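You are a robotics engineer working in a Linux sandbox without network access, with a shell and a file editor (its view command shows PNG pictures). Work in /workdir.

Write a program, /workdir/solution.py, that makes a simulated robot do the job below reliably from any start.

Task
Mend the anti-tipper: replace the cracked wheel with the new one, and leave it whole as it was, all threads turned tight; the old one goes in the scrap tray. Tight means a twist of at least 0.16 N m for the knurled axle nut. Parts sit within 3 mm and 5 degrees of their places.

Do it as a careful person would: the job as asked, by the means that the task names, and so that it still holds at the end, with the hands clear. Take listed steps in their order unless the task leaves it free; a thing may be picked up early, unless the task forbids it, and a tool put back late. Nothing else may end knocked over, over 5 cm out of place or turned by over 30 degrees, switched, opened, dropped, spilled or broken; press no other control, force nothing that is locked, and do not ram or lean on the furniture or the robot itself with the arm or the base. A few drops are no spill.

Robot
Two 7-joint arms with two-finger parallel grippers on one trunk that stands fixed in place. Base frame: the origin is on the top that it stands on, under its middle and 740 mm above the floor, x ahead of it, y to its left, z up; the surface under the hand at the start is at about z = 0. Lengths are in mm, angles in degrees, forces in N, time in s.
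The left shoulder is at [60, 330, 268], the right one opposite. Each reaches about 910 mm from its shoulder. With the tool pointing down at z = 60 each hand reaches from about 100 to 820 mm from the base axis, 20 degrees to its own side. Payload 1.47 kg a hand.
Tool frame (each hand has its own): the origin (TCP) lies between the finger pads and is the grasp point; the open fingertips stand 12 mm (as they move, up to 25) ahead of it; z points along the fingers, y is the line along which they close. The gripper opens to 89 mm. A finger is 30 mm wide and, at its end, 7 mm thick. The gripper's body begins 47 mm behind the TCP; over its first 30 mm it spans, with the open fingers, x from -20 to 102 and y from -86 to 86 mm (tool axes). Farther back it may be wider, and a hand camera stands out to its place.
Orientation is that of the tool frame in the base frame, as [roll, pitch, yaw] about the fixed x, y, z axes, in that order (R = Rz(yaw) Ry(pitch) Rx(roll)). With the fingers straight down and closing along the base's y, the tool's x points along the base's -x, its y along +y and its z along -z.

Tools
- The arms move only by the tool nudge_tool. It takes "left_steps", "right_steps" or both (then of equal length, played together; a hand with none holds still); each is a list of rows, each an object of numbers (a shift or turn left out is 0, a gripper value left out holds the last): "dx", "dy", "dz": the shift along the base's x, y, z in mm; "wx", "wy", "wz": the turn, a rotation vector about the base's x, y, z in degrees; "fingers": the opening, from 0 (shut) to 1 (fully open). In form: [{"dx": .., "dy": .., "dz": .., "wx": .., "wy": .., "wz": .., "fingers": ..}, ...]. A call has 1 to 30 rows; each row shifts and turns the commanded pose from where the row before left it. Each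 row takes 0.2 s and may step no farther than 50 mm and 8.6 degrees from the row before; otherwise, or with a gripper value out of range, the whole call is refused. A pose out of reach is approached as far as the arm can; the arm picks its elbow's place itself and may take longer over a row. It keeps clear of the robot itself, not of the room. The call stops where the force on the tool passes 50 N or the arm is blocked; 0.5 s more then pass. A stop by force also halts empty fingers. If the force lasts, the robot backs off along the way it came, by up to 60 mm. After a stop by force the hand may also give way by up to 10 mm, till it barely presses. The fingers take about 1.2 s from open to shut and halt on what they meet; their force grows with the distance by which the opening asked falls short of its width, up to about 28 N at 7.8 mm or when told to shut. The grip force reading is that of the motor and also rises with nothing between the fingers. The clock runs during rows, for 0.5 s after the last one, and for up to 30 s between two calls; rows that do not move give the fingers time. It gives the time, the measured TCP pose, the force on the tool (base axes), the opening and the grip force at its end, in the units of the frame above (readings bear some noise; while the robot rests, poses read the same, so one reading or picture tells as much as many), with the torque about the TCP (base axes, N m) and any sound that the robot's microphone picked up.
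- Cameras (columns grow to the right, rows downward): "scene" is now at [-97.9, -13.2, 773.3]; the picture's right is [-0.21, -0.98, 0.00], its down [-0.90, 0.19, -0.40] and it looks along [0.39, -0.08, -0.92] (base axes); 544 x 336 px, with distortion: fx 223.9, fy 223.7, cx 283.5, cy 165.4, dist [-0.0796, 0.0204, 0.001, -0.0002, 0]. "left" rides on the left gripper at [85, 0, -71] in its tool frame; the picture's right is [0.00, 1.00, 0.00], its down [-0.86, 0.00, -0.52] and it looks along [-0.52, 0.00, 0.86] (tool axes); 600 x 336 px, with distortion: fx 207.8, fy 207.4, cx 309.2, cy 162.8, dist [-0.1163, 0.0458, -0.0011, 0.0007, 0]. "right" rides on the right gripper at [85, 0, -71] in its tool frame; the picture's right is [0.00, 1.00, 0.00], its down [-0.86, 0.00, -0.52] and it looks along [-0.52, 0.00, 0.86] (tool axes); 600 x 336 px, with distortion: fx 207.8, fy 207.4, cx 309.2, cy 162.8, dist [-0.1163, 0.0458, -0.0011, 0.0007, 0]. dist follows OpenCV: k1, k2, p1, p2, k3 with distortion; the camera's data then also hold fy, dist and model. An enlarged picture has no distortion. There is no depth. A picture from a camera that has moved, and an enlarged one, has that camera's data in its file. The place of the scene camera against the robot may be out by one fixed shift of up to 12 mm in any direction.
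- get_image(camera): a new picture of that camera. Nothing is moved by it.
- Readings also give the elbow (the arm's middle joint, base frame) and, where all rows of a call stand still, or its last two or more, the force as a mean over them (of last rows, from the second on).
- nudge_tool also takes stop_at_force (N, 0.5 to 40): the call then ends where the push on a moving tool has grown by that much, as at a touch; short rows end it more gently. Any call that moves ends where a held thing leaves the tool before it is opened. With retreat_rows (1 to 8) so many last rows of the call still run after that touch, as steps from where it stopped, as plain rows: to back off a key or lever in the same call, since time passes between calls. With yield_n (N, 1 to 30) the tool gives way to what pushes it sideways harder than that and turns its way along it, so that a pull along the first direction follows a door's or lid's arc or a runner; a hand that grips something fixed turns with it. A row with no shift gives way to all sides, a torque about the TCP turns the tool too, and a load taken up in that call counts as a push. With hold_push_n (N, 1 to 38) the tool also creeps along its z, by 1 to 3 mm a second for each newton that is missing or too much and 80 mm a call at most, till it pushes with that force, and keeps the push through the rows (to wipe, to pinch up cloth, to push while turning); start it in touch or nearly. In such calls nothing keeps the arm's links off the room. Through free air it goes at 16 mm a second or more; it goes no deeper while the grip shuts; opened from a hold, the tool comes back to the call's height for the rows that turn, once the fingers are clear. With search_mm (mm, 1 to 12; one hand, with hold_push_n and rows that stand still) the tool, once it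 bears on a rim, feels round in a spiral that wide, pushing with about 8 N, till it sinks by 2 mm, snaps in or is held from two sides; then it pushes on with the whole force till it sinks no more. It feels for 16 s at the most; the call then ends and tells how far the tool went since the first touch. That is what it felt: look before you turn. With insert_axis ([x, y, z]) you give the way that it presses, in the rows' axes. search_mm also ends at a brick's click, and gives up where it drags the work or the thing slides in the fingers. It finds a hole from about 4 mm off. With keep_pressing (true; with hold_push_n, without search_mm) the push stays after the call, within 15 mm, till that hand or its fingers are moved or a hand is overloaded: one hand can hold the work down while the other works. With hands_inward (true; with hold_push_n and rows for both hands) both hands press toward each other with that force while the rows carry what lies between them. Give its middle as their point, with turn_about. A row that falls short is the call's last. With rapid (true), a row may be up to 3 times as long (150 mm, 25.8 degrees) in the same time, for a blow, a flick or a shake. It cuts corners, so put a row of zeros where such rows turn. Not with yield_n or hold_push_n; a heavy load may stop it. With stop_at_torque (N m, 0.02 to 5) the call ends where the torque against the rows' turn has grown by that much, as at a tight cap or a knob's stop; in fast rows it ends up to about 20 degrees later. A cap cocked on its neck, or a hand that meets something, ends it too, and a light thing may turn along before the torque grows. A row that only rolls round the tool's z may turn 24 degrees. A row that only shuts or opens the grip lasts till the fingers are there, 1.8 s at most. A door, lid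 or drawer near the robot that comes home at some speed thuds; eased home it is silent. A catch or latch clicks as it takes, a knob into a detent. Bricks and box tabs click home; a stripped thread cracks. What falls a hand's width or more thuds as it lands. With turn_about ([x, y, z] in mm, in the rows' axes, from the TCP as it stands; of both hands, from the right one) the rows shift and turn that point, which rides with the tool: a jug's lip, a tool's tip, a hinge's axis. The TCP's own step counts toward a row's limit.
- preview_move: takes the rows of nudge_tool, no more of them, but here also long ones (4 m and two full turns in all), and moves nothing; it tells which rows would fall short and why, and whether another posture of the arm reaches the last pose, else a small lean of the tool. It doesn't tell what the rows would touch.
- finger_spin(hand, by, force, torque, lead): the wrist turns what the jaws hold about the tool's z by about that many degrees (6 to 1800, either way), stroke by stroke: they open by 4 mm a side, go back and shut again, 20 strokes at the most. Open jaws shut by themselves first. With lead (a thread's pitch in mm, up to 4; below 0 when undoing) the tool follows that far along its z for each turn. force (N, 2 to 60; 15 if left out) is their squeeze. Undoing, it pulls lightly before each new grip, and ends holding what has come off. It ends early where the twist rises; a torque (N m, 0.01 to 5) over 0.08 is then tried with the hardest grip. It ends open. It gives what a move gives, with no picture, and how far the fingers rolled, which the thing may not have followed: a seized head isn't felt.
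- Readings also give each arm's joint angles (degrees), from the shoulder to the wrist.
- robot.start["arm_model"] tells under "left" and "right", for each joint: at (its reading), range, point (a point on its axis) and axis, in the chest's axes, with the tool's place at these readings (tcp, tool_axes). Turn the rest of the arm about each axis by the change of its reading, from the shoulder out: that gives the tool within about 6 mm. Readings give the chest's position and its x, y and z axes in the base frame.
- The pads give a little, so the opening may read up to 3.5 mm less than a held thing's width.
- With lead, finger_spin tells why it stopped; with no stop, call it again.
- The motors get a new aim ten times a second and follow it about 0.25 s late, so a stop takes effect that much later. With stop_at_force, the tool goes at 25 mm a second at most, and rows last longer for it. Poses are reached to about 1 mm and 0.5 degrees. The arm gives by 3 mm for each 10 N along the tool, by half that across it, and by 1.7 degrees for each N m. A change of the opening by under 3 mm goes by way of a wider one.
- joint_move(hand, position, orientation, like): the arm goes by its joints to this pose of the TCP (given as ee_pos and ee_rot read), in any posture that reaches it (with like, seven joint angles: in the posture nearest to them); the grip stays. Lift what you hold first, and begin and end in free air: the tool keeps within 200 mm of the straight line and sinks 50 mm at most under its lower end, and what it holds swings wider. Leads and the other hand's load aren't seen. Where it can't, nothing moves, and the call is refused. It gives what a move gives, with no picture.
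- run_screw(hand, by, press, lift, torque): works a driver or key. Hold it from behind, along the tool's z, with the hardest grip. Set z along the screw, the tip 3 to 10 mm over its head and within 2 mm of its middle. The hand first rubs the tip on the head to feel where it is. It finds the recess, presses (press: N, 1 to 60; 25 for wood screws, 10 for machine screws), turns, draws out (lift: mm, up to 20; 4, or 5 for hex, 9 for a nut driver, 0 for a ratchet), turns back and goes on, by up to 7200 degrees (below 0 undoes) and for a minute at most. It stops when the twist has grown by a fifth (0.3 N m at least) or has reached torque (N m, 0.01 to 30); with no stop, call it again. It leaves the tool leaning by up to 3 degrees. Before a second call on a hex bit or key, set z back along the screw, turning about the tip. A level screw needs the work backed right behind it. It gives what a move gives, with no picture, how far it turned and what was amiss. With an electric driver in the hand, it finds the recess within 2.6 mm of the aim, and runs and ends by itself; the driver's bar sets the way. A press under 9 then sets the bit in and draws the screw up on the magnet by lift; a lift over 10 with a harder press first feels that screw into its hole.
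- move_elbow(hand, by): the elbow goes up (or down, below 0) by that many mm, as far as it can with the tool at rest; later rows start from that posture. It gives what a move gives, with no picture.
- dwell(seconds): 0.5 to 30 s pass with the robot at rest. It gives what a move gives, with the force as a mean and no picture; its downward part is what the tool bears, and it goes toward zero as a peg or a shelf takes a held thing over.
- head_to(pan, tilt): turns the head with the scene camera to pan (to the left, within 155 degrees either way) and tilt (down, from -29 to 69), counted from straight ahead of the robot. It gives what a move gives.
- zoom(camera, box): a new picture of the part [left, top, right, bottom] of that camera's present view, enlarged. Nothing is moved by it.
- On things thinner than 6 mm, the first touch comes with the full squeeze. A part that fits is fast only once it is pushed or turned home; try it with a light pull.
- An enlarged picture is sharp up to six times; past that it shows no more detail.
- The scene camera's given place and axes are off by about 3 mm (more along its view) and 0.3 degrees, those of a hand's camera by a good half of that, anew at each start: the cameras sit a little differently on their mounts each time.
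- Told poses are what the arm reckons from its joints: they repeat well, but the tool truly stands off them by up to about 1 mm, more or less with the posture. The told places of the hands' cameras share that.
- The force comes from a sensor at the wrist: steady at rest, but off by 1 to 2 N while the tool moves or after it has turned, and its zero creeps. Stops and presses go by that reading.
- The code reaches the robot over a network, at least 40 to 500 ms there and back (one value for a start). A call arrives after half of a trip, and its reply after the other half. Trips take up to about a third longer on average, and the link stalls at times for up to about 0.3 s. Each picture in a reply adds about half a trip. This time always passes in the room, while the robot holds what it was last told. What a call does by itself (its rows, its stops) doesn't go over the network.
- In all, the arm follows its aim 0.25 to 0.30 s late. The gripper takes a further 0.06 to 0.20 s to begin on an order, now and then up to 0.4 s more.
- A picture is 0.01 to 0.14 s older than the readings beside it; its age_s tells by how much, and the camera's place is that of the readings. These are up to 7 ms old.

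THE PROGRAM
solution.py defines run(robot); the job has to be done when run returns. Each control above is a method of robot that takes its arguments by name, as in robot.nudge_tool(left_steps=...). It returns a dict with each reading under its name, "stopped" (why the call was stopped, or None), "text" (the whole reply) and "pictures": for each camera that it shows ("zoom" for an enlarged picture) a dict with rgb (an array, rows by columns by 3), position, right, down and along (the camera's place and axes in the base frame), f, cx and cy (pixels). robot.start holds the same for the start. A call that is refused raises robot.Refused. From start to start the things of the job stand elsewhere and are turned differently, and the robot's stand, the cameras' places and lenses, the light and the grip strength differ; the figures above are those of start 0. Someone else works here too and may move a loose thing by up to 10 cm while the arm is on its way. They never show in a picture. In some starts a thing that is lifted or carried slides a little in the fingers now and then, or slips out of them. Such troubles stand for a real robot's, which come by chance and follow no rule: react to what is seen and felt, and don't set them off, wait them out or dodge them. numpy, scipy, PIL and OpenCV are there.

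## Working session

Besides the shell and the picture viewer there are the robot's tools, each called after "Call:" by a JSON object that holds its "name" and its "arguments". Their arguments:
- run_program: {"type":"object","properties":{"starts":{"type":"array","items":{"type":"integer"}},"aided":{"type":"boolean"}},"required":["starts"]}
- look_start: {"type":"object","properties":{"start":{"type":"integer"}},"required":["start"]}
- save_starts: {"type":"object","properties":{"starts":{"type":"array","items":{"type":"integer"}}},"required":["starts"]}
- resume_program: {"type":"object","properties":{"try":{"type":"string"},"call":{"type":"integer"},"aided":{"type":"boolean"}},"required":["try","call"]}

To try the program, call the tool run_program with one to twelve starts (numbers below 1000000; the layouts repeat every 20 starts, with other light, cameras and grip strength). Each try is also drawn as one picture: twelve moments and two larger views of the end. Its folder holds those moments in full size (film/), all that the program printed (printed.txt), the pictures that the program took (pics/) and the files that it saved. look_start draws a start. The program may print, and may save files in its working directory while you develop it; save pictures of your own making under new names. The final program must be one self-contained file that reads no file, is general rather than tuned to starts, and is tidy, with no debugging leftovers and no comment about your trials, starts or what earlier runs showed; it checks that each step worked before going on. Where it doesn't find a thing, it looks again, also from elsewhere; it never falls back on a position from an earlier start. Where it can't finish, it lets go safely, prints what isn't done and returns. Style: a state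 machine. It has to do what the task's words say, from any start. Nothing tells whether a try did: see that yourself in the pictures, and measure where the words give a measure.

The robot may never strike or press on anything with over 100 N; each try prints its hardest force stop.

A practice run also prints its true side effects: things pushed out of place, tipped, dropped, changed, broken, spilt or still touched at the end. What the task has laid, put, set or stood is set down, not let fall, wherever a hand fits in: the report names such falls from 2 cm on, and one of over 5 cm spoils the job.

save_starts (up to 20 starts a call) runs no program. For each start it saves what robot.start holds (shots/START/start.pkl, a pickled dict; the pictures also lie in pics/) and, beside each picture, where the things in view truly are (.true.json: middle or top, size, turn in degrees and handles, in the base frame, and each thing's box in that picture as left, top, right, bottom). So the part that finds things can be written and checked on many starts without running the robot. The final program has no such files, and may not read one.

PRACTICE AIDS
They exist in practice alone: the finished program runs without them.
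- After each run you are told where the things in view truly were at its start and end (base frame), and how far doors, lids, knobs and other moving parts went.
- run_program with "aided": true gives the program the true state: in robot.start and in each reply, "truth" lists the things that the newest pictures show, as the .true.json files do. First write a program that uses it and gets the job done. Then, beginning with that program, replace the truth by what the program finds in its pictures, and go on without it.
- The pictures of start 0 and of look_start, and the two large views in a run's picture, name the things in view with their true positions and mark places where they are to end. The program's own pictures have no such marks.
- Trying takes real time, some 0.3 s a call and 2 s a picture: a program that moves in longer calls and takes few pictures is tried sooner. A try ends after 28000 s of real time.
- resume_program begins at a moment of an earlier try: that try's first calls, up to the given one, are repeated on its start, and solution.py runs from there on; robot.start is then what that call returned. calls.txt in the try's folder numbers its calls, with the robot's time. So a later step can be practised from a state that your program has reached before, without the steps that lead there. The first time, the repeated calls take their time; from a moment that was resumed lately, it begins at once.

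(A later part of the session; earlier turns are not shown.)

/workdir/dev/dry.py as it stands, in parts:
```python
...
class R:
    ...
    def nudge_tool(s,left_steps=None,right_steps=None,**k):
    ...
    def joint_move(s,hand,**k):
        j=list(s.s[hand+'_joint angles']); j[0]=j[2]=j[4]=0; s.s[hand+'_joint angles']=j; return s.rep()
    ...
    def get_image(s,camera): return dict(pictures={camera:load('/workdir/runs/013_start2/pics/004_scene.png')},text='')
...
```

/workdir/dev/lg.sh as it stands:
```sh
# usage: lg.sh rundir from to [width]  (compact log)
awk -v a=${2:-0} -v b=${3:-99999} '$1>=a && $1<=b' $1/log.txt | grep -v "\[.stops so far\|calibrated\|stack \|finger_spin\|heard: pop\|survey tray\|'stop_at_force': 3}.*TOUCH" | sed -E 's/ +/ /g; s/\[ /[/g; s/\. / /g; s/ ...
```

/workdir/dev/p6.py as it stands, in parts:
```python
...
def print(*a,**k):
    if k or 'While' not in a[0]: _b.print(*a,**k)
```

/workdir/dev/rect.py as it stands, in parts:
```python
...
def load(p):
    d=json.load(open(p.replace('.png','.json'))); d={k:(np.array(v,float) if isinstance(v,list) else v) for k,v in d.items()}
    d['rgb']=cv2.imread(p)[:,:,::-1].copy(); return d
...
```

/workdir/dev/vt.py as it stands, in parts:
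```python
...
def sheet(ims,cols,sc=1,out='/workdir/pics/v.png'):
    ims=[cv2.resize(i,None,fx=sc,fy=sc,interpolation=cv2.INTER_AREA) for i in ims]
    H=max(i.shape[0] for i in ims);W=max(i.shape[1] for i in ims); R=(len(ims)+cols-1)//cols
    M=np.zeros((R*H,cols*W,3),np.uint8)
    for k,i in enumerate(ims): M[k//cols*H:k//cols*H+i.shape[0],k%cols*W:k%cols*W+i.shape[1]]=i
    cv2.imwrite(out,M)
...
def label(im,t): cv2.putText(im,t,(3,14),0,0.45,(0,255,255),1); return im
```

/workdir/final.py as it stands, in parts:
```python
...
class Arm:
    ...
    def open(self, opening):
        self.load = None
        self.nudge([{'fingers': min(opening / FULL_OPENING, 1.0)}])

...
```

```bash
cd /workdir && sh dev/lg.sh runs/037_start34 636 652 210;  sh dev/lg.sh runs/037_start21 190 530 190 | head -120
```

```text
 641 1258.5 plan nut right [245 202 27.2 0 0 0] cost 5 pv 2 clear 9
 646 1271.8 rest nut [244.5 202.6 13.5] tilt 89.8 b 90 m 0.67 ERR [2.5 0.6 -0.5] true tilt 90
 647 1271.8 rest nut [244.5 202.3 13.5] tilt 91.1 b 90 m 0.69 ERR [2.5 0.3 -0.5] true tilt 90
 648 1271.8 rest nut [338.7 241.6 13.5] tilt 85.3 b 113 m 0.43 ERR [96.7 39.6 -0.5] true tilt 90
 649 1271.8 prop nut [246 202.9 16.1] tilt 88.4 b 90 m 0.68 ERR [4 0.9 2.1] true tilt 90
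 650 1271.8 prop nut [245.3 202.9 15.1] tilt 88.2 b 90 m 0.69 ERR [3.3 0.9 1.1] true tilt 90
 651 1271.8 prop nut [326.2 251.8 23.5] tilt 93.7 b -155 m 0.50 ERR [84.2 49.8 9.5] true tilt 90
 652 1271.8 plan nut right [186.9 311.1 31.2 0 35 -45] x-10 cost 108 pv 1 clear -19
 652 1271.8 GUARDED right [186.9 311.1 140 0 35 -45]
 193 493.8 CHAOS drop new wheel from [76 -116.7 115.8 0.3 -0.4 15] to ([80.0, -123.0, 11.0], 0)
 194 495.1 SETBACK the new wheel has left the fingers
 194 495.1 > recover new wheel
 196 496.9 plan new wheel left [199.5 -99.9 69 0 0 75] cost 2 pv 2 clear 11
 199 500.3 on new wheel NONE ([80.0, -123.0, 11.0], 0)
 200 500.3 plan new wheel left [199.5 -99.9 69 0 0 -60] cost 4 pv 1 clear 3
 203 505.8 on new wheel NONE ([80.0, -123.0, 11.0], 0)
 203 505.8 > put_on_wheel
 203 505.8 > pick_up new wheel
 209 512.2 plan new wheel left [83 -122 25.2 0 0 15] cost 5 pv 2 clear 6
 214 526.5 rest new wheel [80.5 -122.5 11.1] tilt 0.0 b 0 m 0.83 ERR [0.5 0.5 0.1] true tilt 0
 215 526.5 plan new wheel left [80.5 -122.5 25.1 0 0 15] cost 2 pv 1 clear 6
 219 534.3 rest new wheel [80.2 -122.5 11.2] tilt 0.0 b 0 m 0.86 ERR [0.2 0.5 0.2] true tilt 0
 226 550.2 grip left new wheel [-0 -0 14.] 0 op 57.2 q [-36 -32 124 130 44 40 71.] elbow [-61 189 501.]
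 228 555.5 plan new wheel left [199.5 -99.9 69 0 0 -60] x0 cost 3 pv 2 clear 3
 231 558.5 held new wheel [198.8 -99.2 124.4] tilt 1.9 b -98 m 0.76 ERR [-0.2 0.8 -1.6] true tilt 0
 234 569.9 left {'hold_push_n': 6.0, 'search_mm': 4} [200.3, -98.5, 70.1] [179.8, -0.1, -59.6] op 57.2 ['the left tool went since the first touch: [-0.3, 1.0, -21.0]', 'stopped in row 10 (le
 237 571.3 on new wheel [199.8 -99.2 54.2] tilt 1.2 b -79 m 0.87 ERR [-0.2 0.8 -0.8] true tilt 0
 237 571.3 > put_on_nut
 237 571.3 > pick_up nut
 242 584.4 joint_move left {} [300.5, 359.9, 349.7] [-180.0, 0.0, -0.1] op 72.4 []
 245 584.4 plan nut right [227 -52 27.2 0 0 90] cost 7 pv 2 clear 4
 250 597.8 rest nut [226.4 -53.2 7.1] tilt 0.0 b 0 m 0.94 ERR [-0.6 -0.2 0.1] true tilt 0
 251 597.8 plan nut right [226.4 -53.2 27.3 0 0 90] cost 4 pv 1 clear 3
 255 603.0 rest nut [226.5 -53.2 7.1] tilt 0.0 b 0 m 0.95 ERR [-0.5 -0.2 0.1] true tilt 0
 262 615.0 grip right nut [0 -0 20.2] 0 op 27.9 q [72 -2 -14 159 -1 22 -30.] elbow [85 -293 562.]
 264 620.4 plan nut right [199.5 -99.9 94.2 0 0 90] cost 1 pv 2 clear 23
 267 622.0 held nut [199.7 -97.7 120.2] tilt 2.2 b -92 m 0.86 ERR [-0.3 1.3 0.2] true tilt 0
 270 630.4 right {'hold_push_n': 6.0, 'search_mm': 4} [199.8, -101.4, 101.9] [179.9, 0.0, 90.2] op 27.9 ['the right tool went since the first touch: [-0.1, 0.9, -15.0]', 'stopped in row 10 (
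 273 631.8 on axle nut [199.6 -99.8 80.9] tilt 0.0 b 141 m 0.91 ERR [-0.4 0.2 -0.1] true tilt 0
 273 631.8 > tighten_nut
 275 635.1 plan nut right [199.5 -99.9 94.2 0 0 90] cost 1 pv 1 clear 23
 279 637.3 on axle nut [199.6 -100 81.6] tilt 1.0 b -118 m 0.88 ERR [-0.4 0 0.6] true tilt 0
 284 685.0 on axle nut [199.3 -100.1 78] tilt 0.7 b -124 m 0.92 ERR [-0.7 -0.1 -1] true tilt 0
 289 739.6 on axle nut [199.3 -100.1 75.5] tilt 0.7 b -116 m 0.86 ERR [-0.7 -0.1 -0.5] true tilt 0
 294 802.9 on axle nut [199.5 -99.8 73.1] tilt 0.7 b -29 m 0.88 ERR [-0.5 0.2 -0.9] true tilt 0
 297 807.5 plan nut right [199.5 -99.9 94.2 0 0 -45] cost 1 pv 1 clear 9
 301 809.9 on axle nut [199.7 -100 74.1] tilt 1.2 b -38 m 0.89 ERR [-0.3 0 0.1] true tilt 0
 303 815.1 grip right nut [0 0 20.] 0.0 op 27.9 q [25 -33 38 166 29 45 82.] elbow [-66 -353 537.]
 314 826.2 > put_on_cap
 314 826.2 > pick_up cap
 321 833.3 plan cap right [235.7 -68 27.2 0 0 30] x-10 cost 10 pv 2 clear 4
 326 845.5 rest cap [221.7 -78.6 7.3] tilt 180.0 b -180 m 0.93 ERR [-1.3 -0.6 -0.7] true tilt 180
 327 845.5 plan cap right [231.5 -61.6 31.3 0 35 60] x-10 cost 87 pv 1 clear -6
 331 851.8 rest cap [221.2 -80.3 7.2] tilt 180.0 b -180 m 0.94 ERR [-1.8 -2.3 -0.8] true tilt 180
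 334 858.8 right {'stop_at_force': 6} [233.0, -62.4, 80.1] [-179.9, 35.2, 60.4] op 32.9 ['stopped in row 14 (right hand): TOUCH']
 334 858.8 SETBACK the right hand was held up
 334 858.8 > recover cap
 336 862.0 plan cap right [199.5 -99.9 108.8 0 0 60] cost 1 pv 2 clear 47
 339 864.0 on axle cap NONE ([223.0, -78.0, 8.0], 180)
 340 864.0 plan cap right [199.5 -99.9 108.8 0 0 30] cost 1 pv 1 clear 30
 343 866.5 on axle cap NONE ([223.0, -78.0, 8.0], 180)
 343 866.5 > put_on_cap
 343 866.5 > pick_up cap
 349 870.8 plan cap right [235.7 -69 27.2 0 0 30] x-10 cost 10 pv 2 clear 3
 354 881.5 rest cap [221.9 -78.2 7.3] tilt 180.0 b -180 m 0.94 ERR [-1.1 -0.2 -0.7] true tilt 180
 355 881.5 plan cap right [234.1 -66 31.2 0 24 45] x-10 cost 87 pv 1 clear -3
 359 887.6 rest cap [220.9 -79.2 7.3] tilt 180.0 b -180 m 0.99 ERR [-2.1 -1.2 -0.7] true tilt 180
 366 899.6 grip right cap [-6 -0 28.9] -156 op 17.7 q [51 11 4 140 4 53 7.] elbow [124 -246 546.]
 367 902.1 right {'stop_at_force': 20} [235.5, -65.3, 61.1] [179.9, 22.4, 44.5] op 17.7 ['stopped in row 7 (right hand): TOUCH']
 367 902.1 SETBACK the right hand is caught
 367 902.1 > recover cap
 368 903.5 right {'stop_at_force': 20} [235.8, -65.5, 62.3] [179.9, 22.3, 44.3] op 17.3 ['stopped in row 3 (right hand): TOUCH']
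 368 903.5 SETBACK the right hand is caught
 372 909.8 plan cap right [199.5 -99.9 108.8 0 0 30] cost 1 pv 2 clear 30
 375 911.8 on axle cap NONE ([232.0, -80.0, 9.0], 90)
 376 911.8 plan cap right [199.5 -99.9 108.8 0 0 0] cost 1 pv 1 clear 31
 379 914.4 on axle cap NONE ([232.0, -80.0, 9.0], 90)
 379 914.4 > put_on_cap
 379 914.4 > pick_up cap
 385 918.7 plan cap right [241.3 -74.5 27.2 0 0 30] x-5 cost 6 pv 2 clear 6
 390 930.4 rest cap [231.1 -81 8.9] tilt 91.0 b 56 m 1.00 ERR [-0.9 -1 -0.1] true tilt 90
 391 930.4 plan cap right [240.7 -66.6 31.1 0 24 56.3] x-10 cost 46 pv 1 clear -2
 395 936.7 rest cap [230.4 -81.4 9] tilt 91.3 b 56 m 1.00 ERR [-1.6 -1.4 -0] true tilt 90
 398 944.0 right {'stop_at_force': 6} [241.4, -65.7, 81.6] [180.0, 24.4, 56.3] op 32.5 ['stopped in row 15 (right hand): TOUCH']
 398 944.0 SETBACK the right hand was held up
 398 944.0 > recover cap
 400 947.1 plan cap right [199.5 -99.9 108.8 0 0 90] cost 1 pv 2 clear 50
 403 949.8 on axle cap NONE ([232.0, -80.0, 9.0], 90)
 404 949.8 plan cap right [199.5 -99.9 108.8 0 0 120] cost 1 pv 1 clear 35
 407 952.3 on axle cap NONE ([232.0, -80.0, 9.0], 90)
 407 952.3 > put_on_cap
 407 952.3 > pick_up cap
 413 958.3 plan cap right [241.3 -74.5 27.2 0 0 30] x-5 cost 6 pv 2 clear 6
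 418 969.8 rest cap [230.8 -81 8.9] tilt 91.1 b 56 m 1.00 ERR [-1.2 -1 -0.1] true tilt 90
 419 969.8 plan cap right [238.6 -69.4 29.7 0 12 56.2] x-10 cost 48 pv 1 clear -2
 423 975.9 rest cap [231 -81.3 9] tilt 91.2 b 56 m 1.00 ERR [-1 -1.3 -0] true tilt 90
 426 982.9 right {'stop_at_force': 6} [238.6, -69.3, 85.7] [-180.0, 12.0, 56.2] op 32.5 ['stopped in row 14 (right hand): TOUCH']
 426 982.9 SETBACK the right hand was held up
 426 982.9 > recover cap
 428 985.9 plan cap right [199.5 -99.9 108.8 0 0 0] cost 1 pv 2 clear 31
 431 988.7 on axle cap NONE ([232.0, -80.0, 9.0], 90)
 432 988.7 plan cap right [199.5 -99.9 108.8 0 0 -30] cost 1 pv 1 clear 30
 435 991.3 on axle cap NONE ([232.0, -80.0, 9.0], 90)
 435 991.3 > put_on_cap
 435 991.3 > pick_up cap
 441 996.4 plan cap right [241.3 -74.5 27.2 0 0 30] x-5 cost 6 pv 2 clear 6
 446 1008.5 rest cap [230.9 -80.9 8.9] tilt 91.1 b 56 m 1.00 ERR [-1.1 -0.9 -0.1] true tilt 90
 447 1008.5 plan cap right [237 -79.5 49.4 0 -12 30] TOP x-15 cost 41 pv 1 clear -4
 451 1014.6 rest cap [231.3 -80.8 8.9] tilt 90.6 b 56 m 1.00 ERR [-0.7 -0.8 -0.1] true tilt 90
 455 1023.8 right {'stop_at_force': 6} [238.1, -79.9, 66.7] [180.0, -12.3, 30.2] op 0.0 ['stopped in row 4 (right hand): TOUCH']
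 455 1023.8 SETBACK the right hand was held up
 455 1023.8 > recover cap
 457 1028.4 plan cap right [199.5 -99.9 108.8 0 0 -30] cost 1 pv 2 clear 31
 460 1031.2 on axle cap NONE ([232.0, -80.0, 9.0], 90)
 461 1031.2 plan cap right [199.5 -99.9 108.8 0 0 -60] cost 1 pv 1 clear 35
 464 1033.8 on axle cap NONE ([232.0, -80.0, 9.0], 90)
 464 1033.8 > put_on_cap
 464 1033.8 > pick_up cap
 470 1038.4 plan cap right [241.3 -74.5 27.2 0 0 30] x-5 cost 6 pv 2 clear 6
 475 1051.3 rest cap [230.8 -81 8.9] tilt 91.1 b 56 m 1.00 ERR [-1.2 -1 -0.1] true tilt 90
 476 1051.3 plan cap right [238.1 -84.3 49.4 0 -12 0] TOP x-15 cost 36 pv 1 clear -6
 480 1058.2 rest cap [231.3 -80.4 8.9] tilt 89.7 b 56 m 1.00 ERR [-0.7 -0.4 -0.1] true tilt 90
 484 1067.6 right {'stop_at_force': 6} [239.2, -83.1, 71.1] [179.9, -11.7, 0.2] op 0.0 ['stopped in row 4 (right hand): TOUCH']
 484 1067.6 SETBACK the right hand was held up
 484 1067.6 > recover cap
 486 1071.2 plan cap right [199.5 -99.9 108.8 0 0 -60] cost 1 pv 2 clear 35
 489 1074.0 on axle cap NONE ([232.0, -80.0, 9.0], 90)
 490 1074.0 plan cap right [199.5 -99.9 108.8 0 0 120] cost 3 pv 1 clear 35
 493 1080.2 on axle cap NONE ([232.0, -80.0, 9.0], 90)
```

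```bash
cd /workdir && ls runs/037_start34/pics | grep scene | grep png | tr '\n' ' '; sed -n 250,400p runs/037_start34/calls.txt | cut -c1-150 | grep -n "scene\|joint_move"; cat dev/vt.py | head -60
```

```text
000_scene.png 008_scene.png 010_scene.png 040_scene.png 042_scene.png 061_scene.png 073_scene.png 1019_scene.png 1044_scene.png 104_scene.png 1059_scene.png 1083_scene.png 1108_scene.png 1133_scene.png 1170_scene.png 1195_scene.png 1220_scene.png 1253_scene.png 1288_scene.png 1324_scene.png 143_scene.png 158_scene.png 160_scene.png 182_scene.png 198_scene.png 200_scene.png 241_scene.png 243_scene.png 278_scene.png 280_scene.png 304_scene.png 324_scene.png 361_scene.png 379_scene.png 411_scene.png 429_scene.png 462_scene.png 486_scene.png 522_scene.png 555_scene.png 577_scene.png 614_scene.png 638_scene.png 674_scene.png 911_scene.png 933_scene.png 1:250 567.0 s joint_move
148:397 809.2 s joint_move
import sys,glob,json,time
sys.path.insert(0,'/workdir/dev')
from rect import load
exec(open('/workdir/src/a_parts.py').read()+open('/workdir/src/b_vision.py').read())
np.set_printoptions(precision=2,suppress=True,linewidth=200)
def prev_wide(f):
    d=f.rsplit('/',1)[0]; L=sorted(glob.glob(d+'/*.png')); i=L.index(f)
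    while 'zoom' in L[i]: i-=1
    return L[i]
def mk(f,shift=np.zeros(3)):
    p=load(f); t=table_colour(load(prev_wide(f))); v=View(p,t,shift); v.rgb=p['rgb']; return v
def draw(v,stack,pl,txt='',g=0.7):
    im=np.ascontiguousarray((255*(v.rgb[:,:,::-1]/255.)**g).astype(np.uint8))
    P,N=visible_edges(v,stack,pl)
    if len(P):
        o,c=nearest_edges(v,P,N,1.6)
        for u,oo,cc in zip(v.project(P),o,c): cv2.circle(im,(int(u[0]*16),int(u[1]*16)),10,(0,255,0) if abs(oo)<0.5 and cc>0.045 else (255,0,255),-1,cv2.LINE_AA,4)
    cv2.putText(im,txt,(3,14),0,0.45,(0,255,255),1); return im
def sheet(ims,cols,sc=1,out='/workdir/pics/v.png'):
    ims=[cv2.resize(i,None,fx=sc,fy=sc,interpolation=cv2.INTER_AREA) for i in ims]
    H=max(i.shape[0] for i in ims);W=max(i.shape[1] for i in ims); R=(len(ims)+cols-1)//cols
    M=np.zeros((R*H,cols*W,3),np.uint8)
    for k,i in enumerate(ims): M[k//cols*H:k//cols*H+i.shape[0],k%cols*W:k%cols*W+i.shape[1]]=i
    cv2.imwrite(out,M)
PARTS={p.name:p for p in (OLD_WHEEL,NEW_WHEEL,NUT,CAP)}
def records(pats,kind=None,name=None):
    out=[]
    for pat in pats.split():
      for d in sorted(glob.glob('/workdir/runs/'+pat)):
        try: R=json.load(open(d+'/fits.json'))
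        except Exception: continue
        F=[f for f in sorted(glob.glob(d+'/pics/*.png'),key=lambda f:int(f.rsplit('/',1)[1].split('_')[0])) if '/000_' not in f]
        for r in R:
            if 'kind' in r and (kind is None or r['kind']==kind) and (name is None or r['stack']==[name]): r['file']=F[r['pic']]; out.append(r)
    return out
def rview(r):
    p=load(r['file']); v=View(p,np.array(r['table'],np.float32),np.array(r['pos'])-p['position']); v.rgb=p['rgb']; return v
def crop(v,im,c,R,n=220):
    u=v.project(np.array(c)); s=v.pixels_per_mm(np.array(c))*R*2/n
    return cv2.warpAffine(im,np.array([[s,0,u[0]-s*n/2],[0,s,u[1]-s*n/2]]),(n,n),flags=cv2.INTER_CUBIC|cv2.WARP_INVERSE_MAP)
def raw(v,g=0.6): return np.ascontiguousarray((255*(v.rgb[:,:,::-1]/255.)**g).astype(np.uint8))
def label(im,t): cv2.putText(im,t,(3,14),0,0.45,(0,255,255),1); return im
```

```bash
cd /workdir && python3 - <<'E'
import sys; sys.path.insert(0,'dev')
from vt import *
ims=[label(cv2.imread(f'runs/037_start34/pics/{n}_scene.png'),str(n)) for n in (243,278,280,304,324,361,379)]
sheet(ims,3,0.8)
E
sed -n 272,400p runs/037_start34/calls.txt | cut -c1-100 | tr '\n' ';'
```

```text
272 608.0 s nudge_tool;273 611.5 s nudge_tool;274 612.9 s nudge_tool;275 614.7 s nudge_tool;276 614.7 s get_image;277 615.5 s nudge_tool;278 617.7 s nudge_tool;279 617.8 s preview_move;280 622.0 s nudge_tool;281 622.8 s nudge_tool;282 622.8 s get_image;283 622.9 s zoom;284 623.5 s preview_move;285 624.5 s nudge_tool;286 627.4 s nudge_tool;287 627.7 s preview_move;288 631.3 s nudge_tool;289 633.0 s nudge_tool;290 633.8 s nudge_tool;291 633.8 s get_image;292 633.9 s zoom;293 634.6 s preview_move;294 635.5 s nudge_tool;295 638.3 s nudge_tool;296 638.4 s get_image;297 638.5 s zoom;298 646.5 s preview_move;299 650.0 s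 nudge_tool;300 651.8 s nudge_tool;301 653.6 s nudge_tool;302 653.6 s get_image;303 654.0 s zoom;304 660.1 s preview_move;305 661.1 s nudge_tool;306 661.9 s nudge_tool;307 661.9 s get_image;308 662.2 s zoom;309 667.4 s preview_move;310 668.2 s nudge_tool;311 672.2 s nudge_tool;312 672.2 s get_image;313 672.3 s zoom;314 674.5 s nudge_tool;315 676.3 s nudge_tool;316 681.5 s nudge_tool;317 681.6 s preview_move;318 686.2 s nudge_tool;319 686.9 s nudge_tool;320 687.0 s get_image;321 687.1 s zoom;322 688.7 s nudge_tool;323 692.6 s nudge_tool;324 698.0 s nudge_tool;325 704.3 s nudge_tool;326 708.9 s nudge_tool;327 712.1 s nudge_tool;328 712.2 s preview_move;329 713.7 s nudge_tool;330 718.1 s nudge_tool;331 718.2 s get_image;332 718.3 s zoom;333 722.8 s preview_move;334 727.1 s nudge_tool;335 728.7 s nudge_tool;336 729.5 s nudge_tool;337 729.5 s get_image;338 729.6 s zoom;339 731.1 s nudge_tool;340 733.4 s nudge_tool;341 740.1 s nudge_tool;342 741.3 s nudge_tool;343 741.4 s get_image;344 741.5 s zoom;345 745.0 s nudge_tool;346 745.0 s preview_move;347 746.0 s nudge_tool;348 749.6 s nudge_tool;349 749.6 s get_image;350 749.7 s zoom;351 755.4 s preview_move;352 759.1 s nudge_tool;353 760.1 s nudge_tool;354 762.3 s nudge_tool;355 762.3 s get_image;356 762.6 s zoom;357 764.6 s preview_move;358 770.1 s nudge_tool;359 770.8 s nudge_tool;360 770.9 s get_image;361 771.2 s zoom;362 772.7 s preview_move;363 773.5 s nudge_tool;364 777.5 s nudge_tool;365 777.5 s get_image;366 777.6 s zoom;367 779.4 s nudge_tool;368 780.7 s nudge_tool;369 785.7 s nudge_tool;370 787.0 s preview_move;371 787.1 s preview_move;372 787.1 s preview_move;373 787.2 s preview_move;374 787.3 s preview_move;375 787.3 s preview_move;376 787.4 s preview_move;377 790.8 s nudge_tool;378 792.1 s nudge_tool;379 793.5 s nudge_tool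;380 793.5 s get_image;381 794.4 s nudge_tool;382 794.4 s preview_move;383 796.1 s nudge_tool;384 796.9 s nudge_tool;385 798.0 s nudge_tool;386 798.8 s nudge_tool;387 798.8 s get_image;388 798.9 s zoom;389 799.2 s preview_move;390 800.6 s nudge_tool;391 801.4 s nudge_tool;392 801.4 s get_image;393 801.5 s zoom;394 801.8 s preview_move;395 802.8 s nudge_tool;396 805.4 s nudge_tool;397 809.2 s joint_move;398 809.3 s get_image;399 809.4 s zoom;400 817.3 s preview_move;
```

View /workdir/pics/v.png

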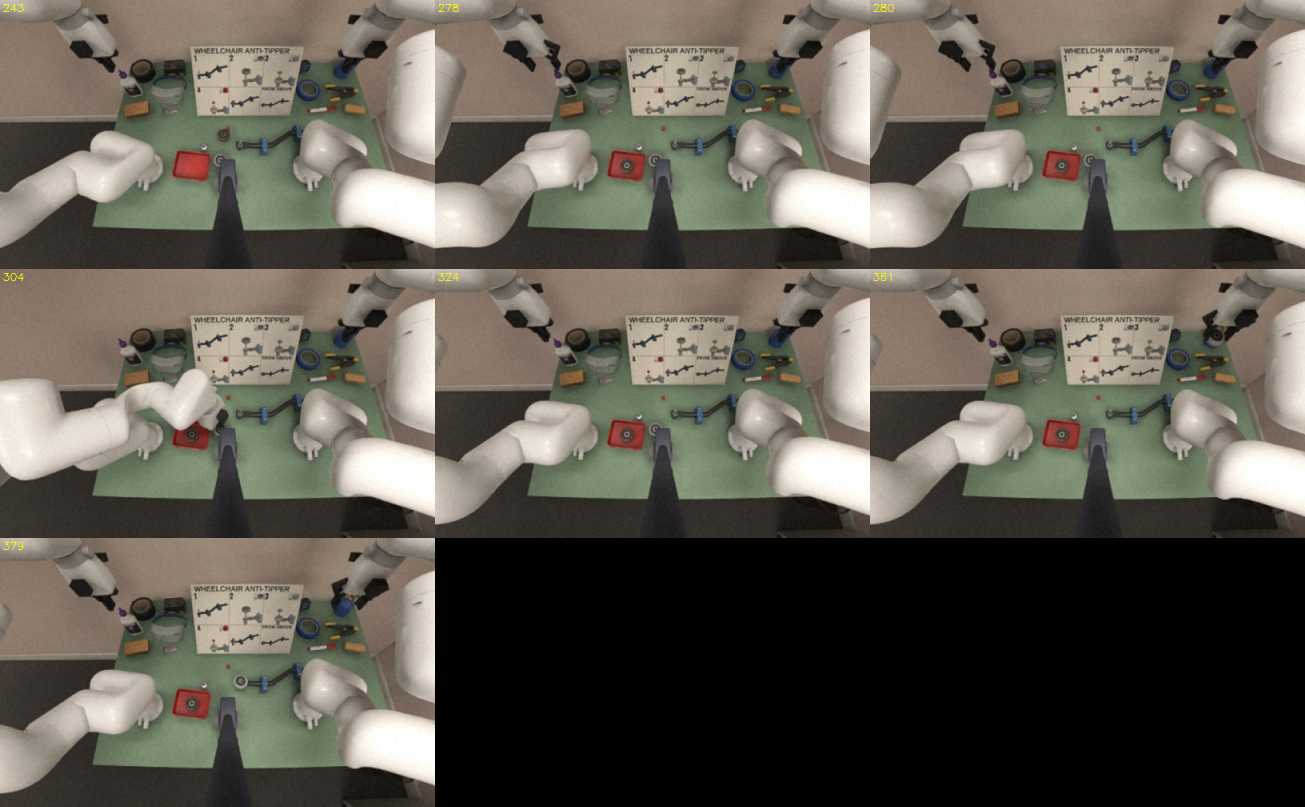

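```bash
cd /workdir && python3 - <<'E'
import sys; sys.path.insert(0,'dev')
from vt import *
ims=[label(cv2.imread(f'runs/037_start34/pics/{n}_scene.png'),str(n)) for n in (379,411,429)]
sheet(ims,3,0.85)
E
```

```text
(no output)
```

View /workdir/pics/v.png

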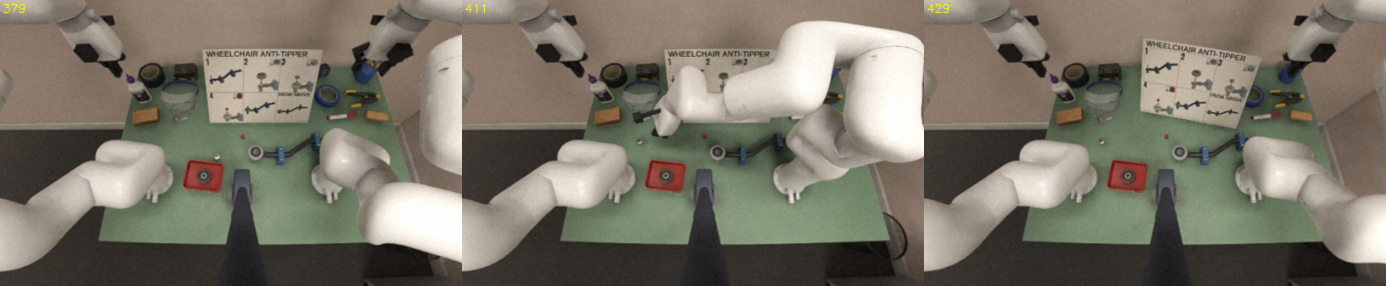

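```bash
cd /workdir && for d in runs/035*; do echo -n "$(grep -c joint_move $d/calls.txt) "; done; echo; cp solution.py dev/solution_037.py; cat > solution.py <<'E'
import numpy as np
def run(robot):
    s=robot.start
    print(s['right_ee_pos'],s['right_ee_rot'],s['right_joint angles'],s['right_elbow'])
    def leaf():
        r=robot.get_image(camera='scene')
        print([(t['centre'],t.get('yaw')) for t in r.get('truth',[]) if 'leaflet' in t['name']])
    leaf()
    r=robot.joint_move(hand='right',position=[300,-360,350],orientation=[180,0,0],like=[0,0,0,90,0,90,0])
    print(r['text'])
    leaf()
E
```

```text
2 1 0 0 0 0 0 3 1 0 0 0 
```

Call:
{"name": "resume_program", "arguments": {"try": "037_start34", "call": 396, "aided": true}}

```text
start 34: the program ran to its end; ended at 809 s after 3 calls; force stops 0; side effects: none; picture: runs/038_start34/film.png
truly, at the start (base frame, mm): new wheel middle [130.0, 10.0, 11.0], turned 149.0 degrees; knurled axle nut middle [150.0, -50.0, 74.0], turned -90.0 degrees; axle cap middle [150.0, -50.0, 89.0], turned -90.0 degrees; cracked wheel middle [150.0, -50.0, 55.0], turned -90.0 degrees; scrap tray top [69.0, 146.0, 4.0], turned -97.0 degrees; wheel leaflet middle [401.0, -72.0, 133.0], turned -90.0 degrees; masking tape middle [440.0, -390.0, 13.0], turned -90.0 degrees; marker pen middle [335.0, -440.0, 9.0], turned -82.0 degrees; safety goggles middle [440.0, 280.0, 37.0], turned -96.0 degrees; tape measure middle [570.0, -380.0, 33.0], turned -70.0 degrees; angle bracket middle [335.0, 270.0, 30.0], turned -65.0 degrees; box of wood screws middle [565.0, 270.0, 26.0], turned -85.0 degrees; spring clamp middle [452.0, -559.0, 12.0], turned -85.0 degrees; nail brush middle [330.0, -590.0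, 17.0], turned -100.0 degrees
truly, at the end (base frame, mm): new wheel middle [150.0, -50.0, 55.0], turned -165.0 degrees; knurled axle nut middle [217.0, 269.0, 7.0], turned -98.0 degrees; axle cap middle [239.0, -1.0, 8.0], turned 95.0 degrees; cracked wheel middle [68.0, 144.0, 15.0], turned 155.0 degrees; scrap tray top [69.0, 146.0, 4.0], turned -97.0 degrees; glue bottle middle [430.0, 450.0, 88.0], turned -80.0 degrees; safety goggles middle [440.0, 280.0, 37.0], turned -96.0 degrees; sanding block middle [330.0, 420.0, 15.0], turned -78.0 degrees; angle bracket middle [335.0, 270.0, 30.0], turned -65.0 degrees; marker pen middle [335.0, -440.0, 9.0], turned -82.0 degrees; masking tape middle [440.0, -390.0, 13.0], turned -90.0 degrees; nail brush middle [330.0, -590.0, 17.0], turned -100.0 degrees; wheel leaflet middle [401.0, -72.0, 133.0], turned -90.0 degrees; duct tape middle [550.0, 430.0, 24.0], turned -90.0 degrees; tape measure middle [570.0, -380.0, 33.0], turned -70.0 degrees; spring clamp middle [452.0, -559.0, 12.0], turned -85.0 degrees
[299.8, -360.2, 350.2] [-179.9, 0.1, 0.0] [-119.7, 63.7, 147.8, 131.4, -29.7, 106.1, 35.8] [-35.9, -555.0, 438.0]
[([401.0, -72.0, 133.0], -90.0)]
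time: 809.2
left_ee_pos: [298.9, 360.0, 349.8]
left_ee_rot: [-180.0, -0.2, 0.1]
left_ft_force: [0.0, -0.1, 0.2]
left_wrist_torque: [0.01, 0.01, 0.01]
left_opening: 0.0
left_gripper_force: 22.9
left_joint angles: [7.1, -47.1, -8.4, 134.4, -6.1, 92.2, 1.2]
left_elbow: [-117.1, 360.0, 506.0]
right_ee_pos: [299.6, -359.7, 350.0]
right_ee_rot: [180.0, 0.2, 0.1]
right_ft_force: [0.1, 0.7, 0.4]
right_wrist_torque: [-0.11, 0.0, -0.01]
right_opening: 0.0
right_gripper_force: 20.9
right_joint angles: [-8.5, -45.9, 0.9, 134.2, 0.6, 91.8, -7.9]
right_elbow: [-111.9, -303.0, 510.1]
chest position: [0.0, -0.1, 267.9]
chest axes: [[1.0, -0.0001, 0.0], [0.0001, 1.0, 0.0], [0.0, 0.0, 1.0]]
head pan, tilt: [0.1, 67.1]
[([401.0, -72.0, 133.0], -90.0)]
```

```bash
cd /workdir && ls shots | head -3; python3 - <<'E'
import pickle,numpy as np,glob
from scipy.spatial.transform import Rotation as R
s=pickle.load(open(glob.glob('shots/*/start.pkl')[0],'rb'))
m=s['arm_model']['right']
np.set_printoptions(precision=0,suppress=True,linewidth=200)
def fk(q):
    P=np.array(m['point'],float);A=np.array(m['axis'],float);t=np.array(m['tcp'],float);X=np.array(m['tool_axes'],float)
    for i in range(7):
        r=R.from_rotvec(A[i]*(q[i]-m['at'][i]),degrees=True)
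        P[i+1:]=P[i]+r.apply(P[i+1:]-P[i]) if i<6 else P[i+1:];A[i+1:]=r.apply(A[i+1:]) if i<6 else A[i+1:];t=P[i]+r.apply(t-P[i]);X=r.apply(X)
    return t+[0,0,268],X,P+[0,0,268]
a=np.array([-119.7, 63.7, 147.8, 131.4, -29.7, 106.1, 35.8]);b=np.array([-8.5, -45.9, 0.9, 134.2, 0.6, 91.8, -7.9])
for u in np.linspace(0,1,11):
    t,X,P=fk(a+(b-a)*u); print(t,(X[2]*100),P[3],P[5])
E
grep -n "leaflet" runs/037_start34/printed.txt | head; sed -n 396,402p runs/037_start34/calls.txt; python3 - <<'E'
import json,glob
for n in (379,411,429):
    for f in glob.glob(f'/workdir/runs/037_start34/pics/{n}_scene*.json'):
        d=json.load(open(f)); print(f, str(d)[:300])
E
```

```text
0
1
10
[ 300. -360.  350.] [  -0.    0. -100.] [ -36. -555.  438.] [ 239. -405.  597.]
[ 310. -327.  283.] [-29.  -4. -96.] [  29. -543.  474.] [ 325. -366.  538.]
[ 302. -309.  227.] [-51. -12. -85.] [  83. -511.  503.] [ 379. -325.  473.]
[ 289. -309.  185.] [-65. -21. -73.] [ 120. -466.  526.] [ 406. -296.  415.]
[ 278. -322.  163.] [-73. -27. -63.] [ 136. -414.  543.] [ 417. -283.  378.]
[ 277. -341.  161.] [-75. -30. -59.] [ 131. -361.  555.] [ 418. -282.  369.]
[ 283. -358.  178.] [-72. -30. -63.] [ 106. -316.  562.] [ 411. -285.  390.]
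[ 294. -368.  210.] [-63. -29. -72.] [  62. -282.  562.] [ 390. -289.  436.]
[ 303. -369.  252.] [-47. -25. -85.] [   7. -268.  554.] [ 352. -296.  495.]
[ 306. -365.  301.] [-25. -16. -95.] [ -54. -274.  537.] [ 294. -313.  554.]
[ 300. -360.  350.] [  -0.   -0. -100.] [-112. -303.  510.] [ 225. -349.  597.]
396 805.4 s nudge_tool
397 809.2 s joint_move
398 809.3 s get_image
399 809.4 s zoom
400 817.3 s preview_move
401 821.0 s nudge_tool
402 822.1 s nudge_tool
/workdir/runs/037_start34/pics/379_scene.json {'position': [-97.3, 0.1, 772.7], 'right': [0.0015, -1.0, 0.0], 'down': [-0.9211, -0.0013, -0.3892], 'along': [0.3892, 0.0006, -0.9211], 'f': 240.3, 'cx': 283.5, 'cy': 165.4, 'fy': 240.0, 'dist': [-0.0796, 0.0204, 0.001, -0.0002, 0], 'model': 'radial', 'age_s': 0.04}
/workdir/runs/037_start34/pics/411_scene.json {'position': [-97.3, 0.1, 772.7], 'right': [0.0015, -1.0, 0.0], 'down': [-0.9211, -0.0014, -0.3892], 'along': [0.3892, 0.0006, -0.9211], 'f': 240.3, 'cx': 283.5, 'cy': 165.4, 'fy': 240.0, 'dist': [-0.0796, 0.0204, 0.001, -0.0002, 0], 'model': 'radial', 'age_s': 0.03}
/workdir/runs/037_start34/pics/429_scene.json {'position': [-97.3, 0.1, 772.7], 'right': [0.0014, -1.0, 0.0], 'down': [-0.9211, -0.0013, -0.3892], 'along': [0.3892, 0.0005, -0.9211], 'f': 240.3, 'cx': 283.5, 'cy': 165.4, 'fy': 240.0, 'dist': [-0.0796, 0.0204, 0.001, -0.0002, 0], 'model': 'radial', 'age_s': 0.04}
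```

```bash
cd /workdir && cat > solution.py <<'E'
import numpy as np
def run(robot):
    def leaf():
        r=robot.get_image(camera='scene')
        print([(t['centre'],t.get('yaw')) for t in r.get('truth',[]) if 'leaflet' in t['name']])
    r=robot.joint_move(hand='right',position=[300.0,-360.0,350.0],orientation=[180,0,0],like=[0,0,0,90,0,90,0])
    print(r['time'],r['right_ee_pos'],r['right_joint angles'])
    leaf()
E
```

```text
(no output)
```

Call:
{"name": "resume_program", "arguments": {"try": "037_start34", "call": 396, "aided": true}}

```text
start 34: the program ran to its end; ended at 809 s after 2 calls; force stops 0; side effects: none; picture: runs/039_start34/film.png
truly, at the start (base frame, mm): new wheel middle [130.0, 10.0, 11.0], turned 149.0 degrees; knurled axle nut middle [150.0, -50.0, 74.0], turned -90.0 degrees; axle cap middle [150.0, -50.0, 89.0], turned -90.0 degrees; cracked wheel middle [150.0, -50.0, 55.0], turned -90.0 degrees; scrap tray top [69.0, 146.0, 4.0], turned -97.0 degrees; wheel leaflet middle [401.0, -72.0, 133.0], turned -90.0 degrees; masking tape middle [440.0, -390.0, 13.0], turned -90.0 degrees; marker pen middle [335.0, -440.0, 9.0], turned -82.0 degrees; safety goggles middle [440.0, 280.0, 37.0], turned -96.0 degrees; tape measure middle [570.0, -380.0, 33.0], turned -70.0 degrees; angle bracket middle [335.0, 270.0, 30.0], turned -65.0 degrees; box of wood screws middle [565.0, 270.0, 26.0], turned -85.0 degrees; spring clamp middle [452.0, -559.0, 12.0], turned -85.0 degrees; nail brush middle [330.0, -590.0, 17.0], turned -100.0 degrees
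truly, at the end (base frame, mm): new wheel middle [150.0, -50.0, 55.0], turned -165.0 degrees; knurled axle nut middle [217.0, 269.0, 7.0], turned -98.0 degrees; axle cap middle [239.0, -1.0, 8.0], turned 95.0 degrees; cracked wheel middle [68.0, 144.0, 15.0], turned 155.0 degrees; scrap tray top [69.0, 146.0, 4.0], turned -97.0 degrees; glue bottle middle [430.0, 450.0, 88.0], turned -80.0 degrees; safety goggles middle [440.0, 280.0, 37.0], turned -96.0 degrees; sanding block middle [330.0, 420.0, 15.0], turned -78.0 degrees; angle bracket middle [335.0, 270.0, 30.0], turned -65.0 degrees; marker pen middle [335.0, -440.0, 9.0], turned -82.0 degrees; masking tape middle [440.0, -390.0, 13.0], turned -90.0 degrees; nail brush middle [330.0, -590.0, 17.0], turned -100.0 degrees; wheel leaflet middle [401.0, -72.0, 133.0], turned -90.0 degrees; duct tape middle [550.0, 430.0, 24.0], turned -90.0 degrees; tape measure middle [570.0, -380.0, 33.0], turned -70.0 degrees; spring clamp middle [452.0, -559.0, 12.0], turned -85.0 degrees
809.1 [299.8, -359.8, 349.7] [-8.8, -46.2, 0.9, 134.5, 0.9, 91.5, -8.2]
[([401.0, -72.0, 133.0], -90.0)]
```

```bash
cd /workdir && cat > solution.py <<'E'
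import numpy as np
def run(robot):
    def leaf():
        r=robot.get_image(camera='scene')
        print([(t['centre'],t.get('yaw')) for t in r.get('truth',[]) if 'leaflet' in t['name']])
    r=robot.nudge_tool(right_steps=[{'dz':40.0}]*3)
    print(r['time'],r['right_ee_pos'],r['right_joint angles'],r['stopped'])
    r=robot.joint_move(hand='right',position=[300.0,-360.0,470.0],orientation=[180,0,0],like=[0,0,0,90,0,90,0])
    print(r['time'],r['right_ee_pos'],r['right_joint angles'])
    r=robot.nudge_tool(right_steps=[{'dz':-40.0}]*3)
    print(r['time'],r['right_ee_pos'],r['right_joint angles'],r['stopped'])
    leaf()
E
```

```text
(no output)
```

Call:
{"name": "resume_program", "arguments": {"try": "037_start34", "call": 396, "aided": true}}

```text
start 34: the program ran to its end; ended at 812 s after 4 calls; force stops 0; side effects: none; picture: runs/040_start34/film.png
truly, at the start (base frame, mm): new wheel middle [130.0, 10.0, 11.0], turned 149.0 degrees; knurled axle nut middle [150.0, -50.0, 74.0], turned -90.0 degrees; axle cap middle [150.0, -50.0, 89.0], turned -90.0 degrees; cracked wheel middle [150.0, -50.0, 55.0], turned -90.0 degrees; scrap tray top [69.0, 146.0, 4.0], turned -97.0 degrees; wheel leaflet middle [401.0, -72.0, 133.0], turned -90.0 degrees; masking tape middle [440.0, -390.0, 13.0], turned -90.0 degrees; marker pen middle [335.0, -440.0, 9.0], turned -82.0 degrees; safety goggles middle [440.0, 280.0, 37.0], turned -96.0 degrees; tape measure middle [570.0, -380.0, 33.0], turned -70.0 degrees; angle bracket middle [335.0, 270.0, 30.0], turned -65.0 degrees; box of wood screws middle [565.0, 270.0, 26.0], turned -85.0 degrees; spring clamp middle [452.0, -559.0, 12.0], turned -85.0 degrees; nail brush middle [330.0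, -590.0, 17.0], turned -100.0 degrees
truly, at the end (base frame, mm): new wheel middle [150.0, -50.0, 55.0], turned -165.0 degrees; knurled axle nut middle [217.0, 269.0, 7.0], turned -98.0 degrees; axle cap middle [239.0, -1.0, 8.0], turned 95.0 degrees; cracked wheel middle [68.0, 144.0, 15.0], turned 155.0 degrees; scrap tray top [69.0, 146.0, 4.0], turned -97.0 degrees; glue bottle middle [430.0, 450.0, 88.0], turned -80.0 degrees; safety goggles middle [440.0, 280.0, 37.0], turned -96.0 degrees; sanding block middle [330.0, 420.0, 15.0], turned -78.0 degrees; angle bracket middle [335.0, 270.0, 30.0], turned -65.0 degrees; marker pen middle [335.0, -440.0, 9.0], turned -82.0 degrees; masking tape middle [440.0, -390.0, 13.0], turned -90.0 degrees; nail brush middle [330.0, -590.0, 17.0], turned -100.0 degrees; wheel leaflet middle [401.0, -72.0, 133.0], turned -90.0 degrees; duct tape middle [550.0, 430.0, 24.0], turned -90.0 degrees; tape measure middle [570.0, -380.0, 33.0], turned -70.0 degrees; spring clamp middle [452.0, -559.0, 12.0], turned -85.0 degrees
806.7 [299.5, -358.9, 469.5] [-116.1, 50.7, 152.1, 106.0, -24.5, 118.9, 32.9] None
811.0 [299.9, -360.0, 470.1] [-5.0, -37.0, -1.1, 108.3, -0.6, 108.6, -6.1]
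812.1 [300.1, -359.5, 349.6] [-5.0, -46.0, -1.2, 134.3, -0.8, 91.7, -5.9] None
[([401.0, -72.0, 133.0], -90.0)]
```

```bash
cd /workdir && sh dev/lg.sh runs/037_start23 300 2000 170 | grep -v "rest \|prop \|on axle\|on cap\|on nut\|94.2\|108.8\|recover\|put_on\|pick_up\|joint_move" | head -110
```

```text
 301 654.6 CHAOS drop nut from [291.1 -14.1 140.1 -0.3 -31.1 10.1] to ([378.0, -10.0, 7.0], 0)
 302 655.8 SETBACK the nut has left the fingers
 318 666.3 plan nut right [356.8 -13 30.4 0 -45 0] x10 cost 136 pv 2 clear -23
 324 679.0 plan nut right [357.1 -9.6 30.5 0 -45 0] x10 cost 53 pv 1 clear -6
 334 693.2 right {'stop_at_force': 6} [357.0, -8.5, 36.9] [-179.8, -44.8, -0.1] op 42.0 ["stopped in row 5 (right hand): the arm was blocked (arm near the robot's body); 
 334 693.2 SETBACK the right hand was held up
 351 709.5 plan nut left [356.8 -12 30.4 0 -45 0] x10 cost 134 pv 2 clear -23
 357 721.8 plan nut left [367.1 -10 44.6 0 -55 0] TOP x-15 cost 45 pv 1 clear -3
 366 741.2 drag [-44.3 7.8 0] [322.6 -3.1 40 -0.5 -55.4 0.5]
 369 747.4 left {} [322.3, -2.8, 229.7] [180.0, -55.3, 0.1] op 0.0 ['heard: thud']
 373 749.9 plan nut right [320.8 -136.8 31.1 0 -24 -45] x10 cost 44 pv 3 clear -6
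 379 762.3 plan nut right [332.9 -148.3 27.2 0 0 180] cost 4 pv 1 clear 3
 392 786.6 grip right nut [0 -0 20.2] 0 op 26.9 q [38 -0 -4 158 0 22 -146.] elbow [101 -303 562.]
 398 794.7 held nut [249.3 -98.7 119] tilt 2.0 b 5 m 0.87 ERR [-0.7 0.3 -1] true tilt 0
 401 802.5 right {'hold_push_n': 6.0, 'search_mm': 4} [249.4, -100.3, 101.8] [-180.0, -0.1, -179.9] op 26.9 ['the right tool went since the first touch: [-0.5, -0.6, -11.
 404 803.7 > tighten_nut
 436 987.1 grip right nut [0 0 20.] 0.0 op 27.2 q [25 -22 28 161 16 39 38.] elbow [-11 -336 557.]
 454 1005.5 plan cap right [349.5 73.6 29.8 0 12 165] x-10 cost 45 pv 2 clear -2
 462 1019.4 plan cap right [345.9 75.1 29.1 0 12 175.7] x-10 cost 64 pv 1 clear -1
 470 1037.3 plan cap left [356.7 87.8 29.7 0 -12 -75.5] x10 cost 73 pv 2 clear -6
 470 1037.3 GUARDED left [356.7 87.8 140 0 -12 -75.5]
 483 1067.6 left {'stop_at_force': 6} [357.2, 88.8, 52.5] [179.9, -12.4, -75.6] op 32.8 ['stopped in row 3 (left hand): TOUCH']
 483 1067.6 SETBACK the left hand was held up
 502 1085.6 plan cap right [353.9 77 29.8 0 12 150] x-10 cost 49 pv 2 clear -3
 513 1099.3 plan cap right [311.8 64.7 31.2 0 0 180] cost 5 pv 1 clear 3
 523 1123.0 plan cap right [267.1 66.6 31.2 0 0 180] cost 5 pv 1 clear 3
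 538 1171.0 plan cap left [330.7 61.1 31.2 0 0 -180] x-5 cost 6 pv 2 clear 4
 546 1180.1 plan cap left [343.8 75.2 31.2 0 35 -185.8] x5 cost 57 pv 1 clear -3
 555 1188.7 SETBACK the cap is no longer where it was seen
 572 1222.8 plan cap right [353.8 82.2 31.1 0 24 135] x-10 cost 53 pv 2 clear -6
 586 1262.0 plan cap left [310.8 64.7 31.2 0 0 -180] cost 8 pv 2 clear 3
 600 1293.2 plan cap left [329.7 61.2 31.2 0 0 -180] x-5 cost 5 pv 1 clear 5
 608 1301.9 plan cap left [339.8 86.6 34.1 0 -45 -85.4] x5 cost 50 pv 1 clear -6
 616 1316.6 plan cap left [347 69.1 29.7 0 12 -164] FACES x-10 cost 64 pv 1 clear -4
 628 1338.2 left {'stop_at_force': 6} [346.1, 69.9, 54.2] [-180.0, 11.8, -163.9] op 29.1 ['stopped in row 3 (left hand): TOUCH']
 628 1338.2 SETBACK the left hand was held up
 645 1354.3 plan cap right [349.3 74.5 31.1 0 24 165] x-10 cost 54 pv 2 clear -6
 656 1368.3 plan cap right [303.8 63.7 33.8 0 12 180] x-5 cost 12 pv 1 clear 2
 666 1388.2 plan cap right [291.9 65.7 31.2 0 0 180] cost 27 pv 1 clear 1
 681 1430.6 plan cap left [331.7 60.1 31.2 0 0 -180] x-5 cost 6 pv 2 clear 4
 692 1439.5 plan cap left [242 67 27.2 0 0 -105] cost 27 pv 1 clear 0
 699 1456.9 plan cap left [267.3 138.9 56.4 0 12 -165] TOP x15 cost 25 pv 1 clear 3
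 706 1465.2 plan cap left [250 137.6 50.6 0 0 -165] TOP cost 39 pv 1 clear -1
 716 1485.3 left {'stop_at_force': 6} [250.4, 137.9, 54.6] [-180.0, 0.3, -165.2] op 0.0 ['stopped in row 6 (left hand): TOUCH']
 716 1485.3 SETBACK the left hand was held up
 733 1502.8 plan cap left [289 65.7 31.2 0 0 0] cost 29 pv 2 clear 1
 740 1512.8 plan cap left [352.6 81.5 50 0 -45 -30] TOP x-15 cost 38 pv 1 clear -1
 749 1535.8 drag [28.9 34.5 0] [382.7 114.3 28.3 -0.4 -45.1 -30]
 757 1550.7 plan cap right [366 87.1 29.8 0 12 120] x-10 cost 56 pv 3 clear -9
 757 1550.7 GUARDED right [366 87.1 140 0 12 120]
 766 1584.1 plan cap right [362.8 91 29.4 0 12 119] x-10 cost 72 pv 1 clear -6
 778 1601.8 right {'stop_at_force': 6} [362.7, 91.9, 55.9] [-180.0, 12.0, 119.0] op 32.5 ['stopped in row 3 (right hand): TOUCH']
 778 1601.8 SETBACK the right hand was held up
 795 1616.6 plan cap left [357 89 30.4 0 -45 -45] x10 cost 56 pv 2 clear -6
 801 1628.9 plan cap left [361.7 83.2 49.8 0 -45 -15] TOP x-15 cost -0 pv 1 clear 6
 810 1649.3 drag [22.5 39 0] [384.3 121.8 28 0 -45.4 -15.1]
 818 1665.2 plan cap right [370.4 92 31.1 0 24 120] x-10 cost 61 pv 3 clear -9
 824 1678.1 plan cap right [360.9 80.8 48.1 0 -55 15] TOP x-15 cost 59 pv 1 clear 3
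 835 1705.8 drag [15.4 42.3 0] [377.8 122.5 32.1 0.5 -54.7 14.6]
 843 1719.6 plan cap right [373.8 96.2 31.1 0 24 135] x-10 cost 64 pv 3 clear -9
 849 1733.8 plan cap right [367.6 93.1 48 0 -55 -15] TOP x-15 cost 80 pv 1 clear -3
 860 1760.0 drag [7.8 44.3 0] [374.8 137.4 34.4 0.4 -54.9 -15.4]
 867 1769.7 plan cap right [369.4 88 31.1 0 24 120] x-10 cost 64 pv 3 clear -9
 873 1785.2 plan cap right [355.9 85.4 31.1 0 -35 -24.5] x10 cost 84 pv 1 clear -9
 873 1785.2 GUARDED right [355.9 85.4 140 0 -35 -24.5]
 883 1805.0 right {'stop_at_force': 6} [355.6, 86.4, 39.1] [-179.9, -35.1, -24.6] op 32.8 ['stopped in row 6 (right hand): TOUCH']
 883 1805.0 SETBACK the right hand was held up
 903 1824.4 plan cap right [369.4 88 31.1 0 24 120] x-10 cost 64 pv 2 clear -9
 909 1837.8 plan cap right [358.6 76.1 48.1 0 -55 15] TOP x-15 cost 20 pv 1 clear -3
 920 1863.5 drag [15.4 42.3 0] [376.1 119.6 31.7 0.2 -54.9 14.8]
 927 1873.1 plan cap right [368.8 93.2 31.1 0 24 135] x-10 cost 60 pv 3 clear -10
 933 1887.8 plan cap right [362 90.1 48 0 -55 -15] TOP x-15 cost 83 pv 1 clear -4
 944 1914.9 drag [15.4 42.3 0] [378.8 132.2 33.6 0.2 -54.8 -15]
 952 1926.8 plan cap right [371.8 103.2 31.1 0 24 135] x-10 cost 52 pv 3 clear -6
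 958 1942.0 plan cap right [369.5 98.6 49.7 0 -45 -15] TOP x-15 cost 54 pv 1 clear 3
 969 1969.3 drag [15.4 42.3 0] [386.9 141 27.5 -0.2 -45.2 -15.1]
 976 1979.9 plan cap right [377.8 101.2 31.1 0 24 135] x-10 cost 61 pv 3 clear -9
 982 1994.0 plan cap right [368.6 84.3 28.6 0 -55 25.2] x10 cost 168 pv 1 clear -20
```

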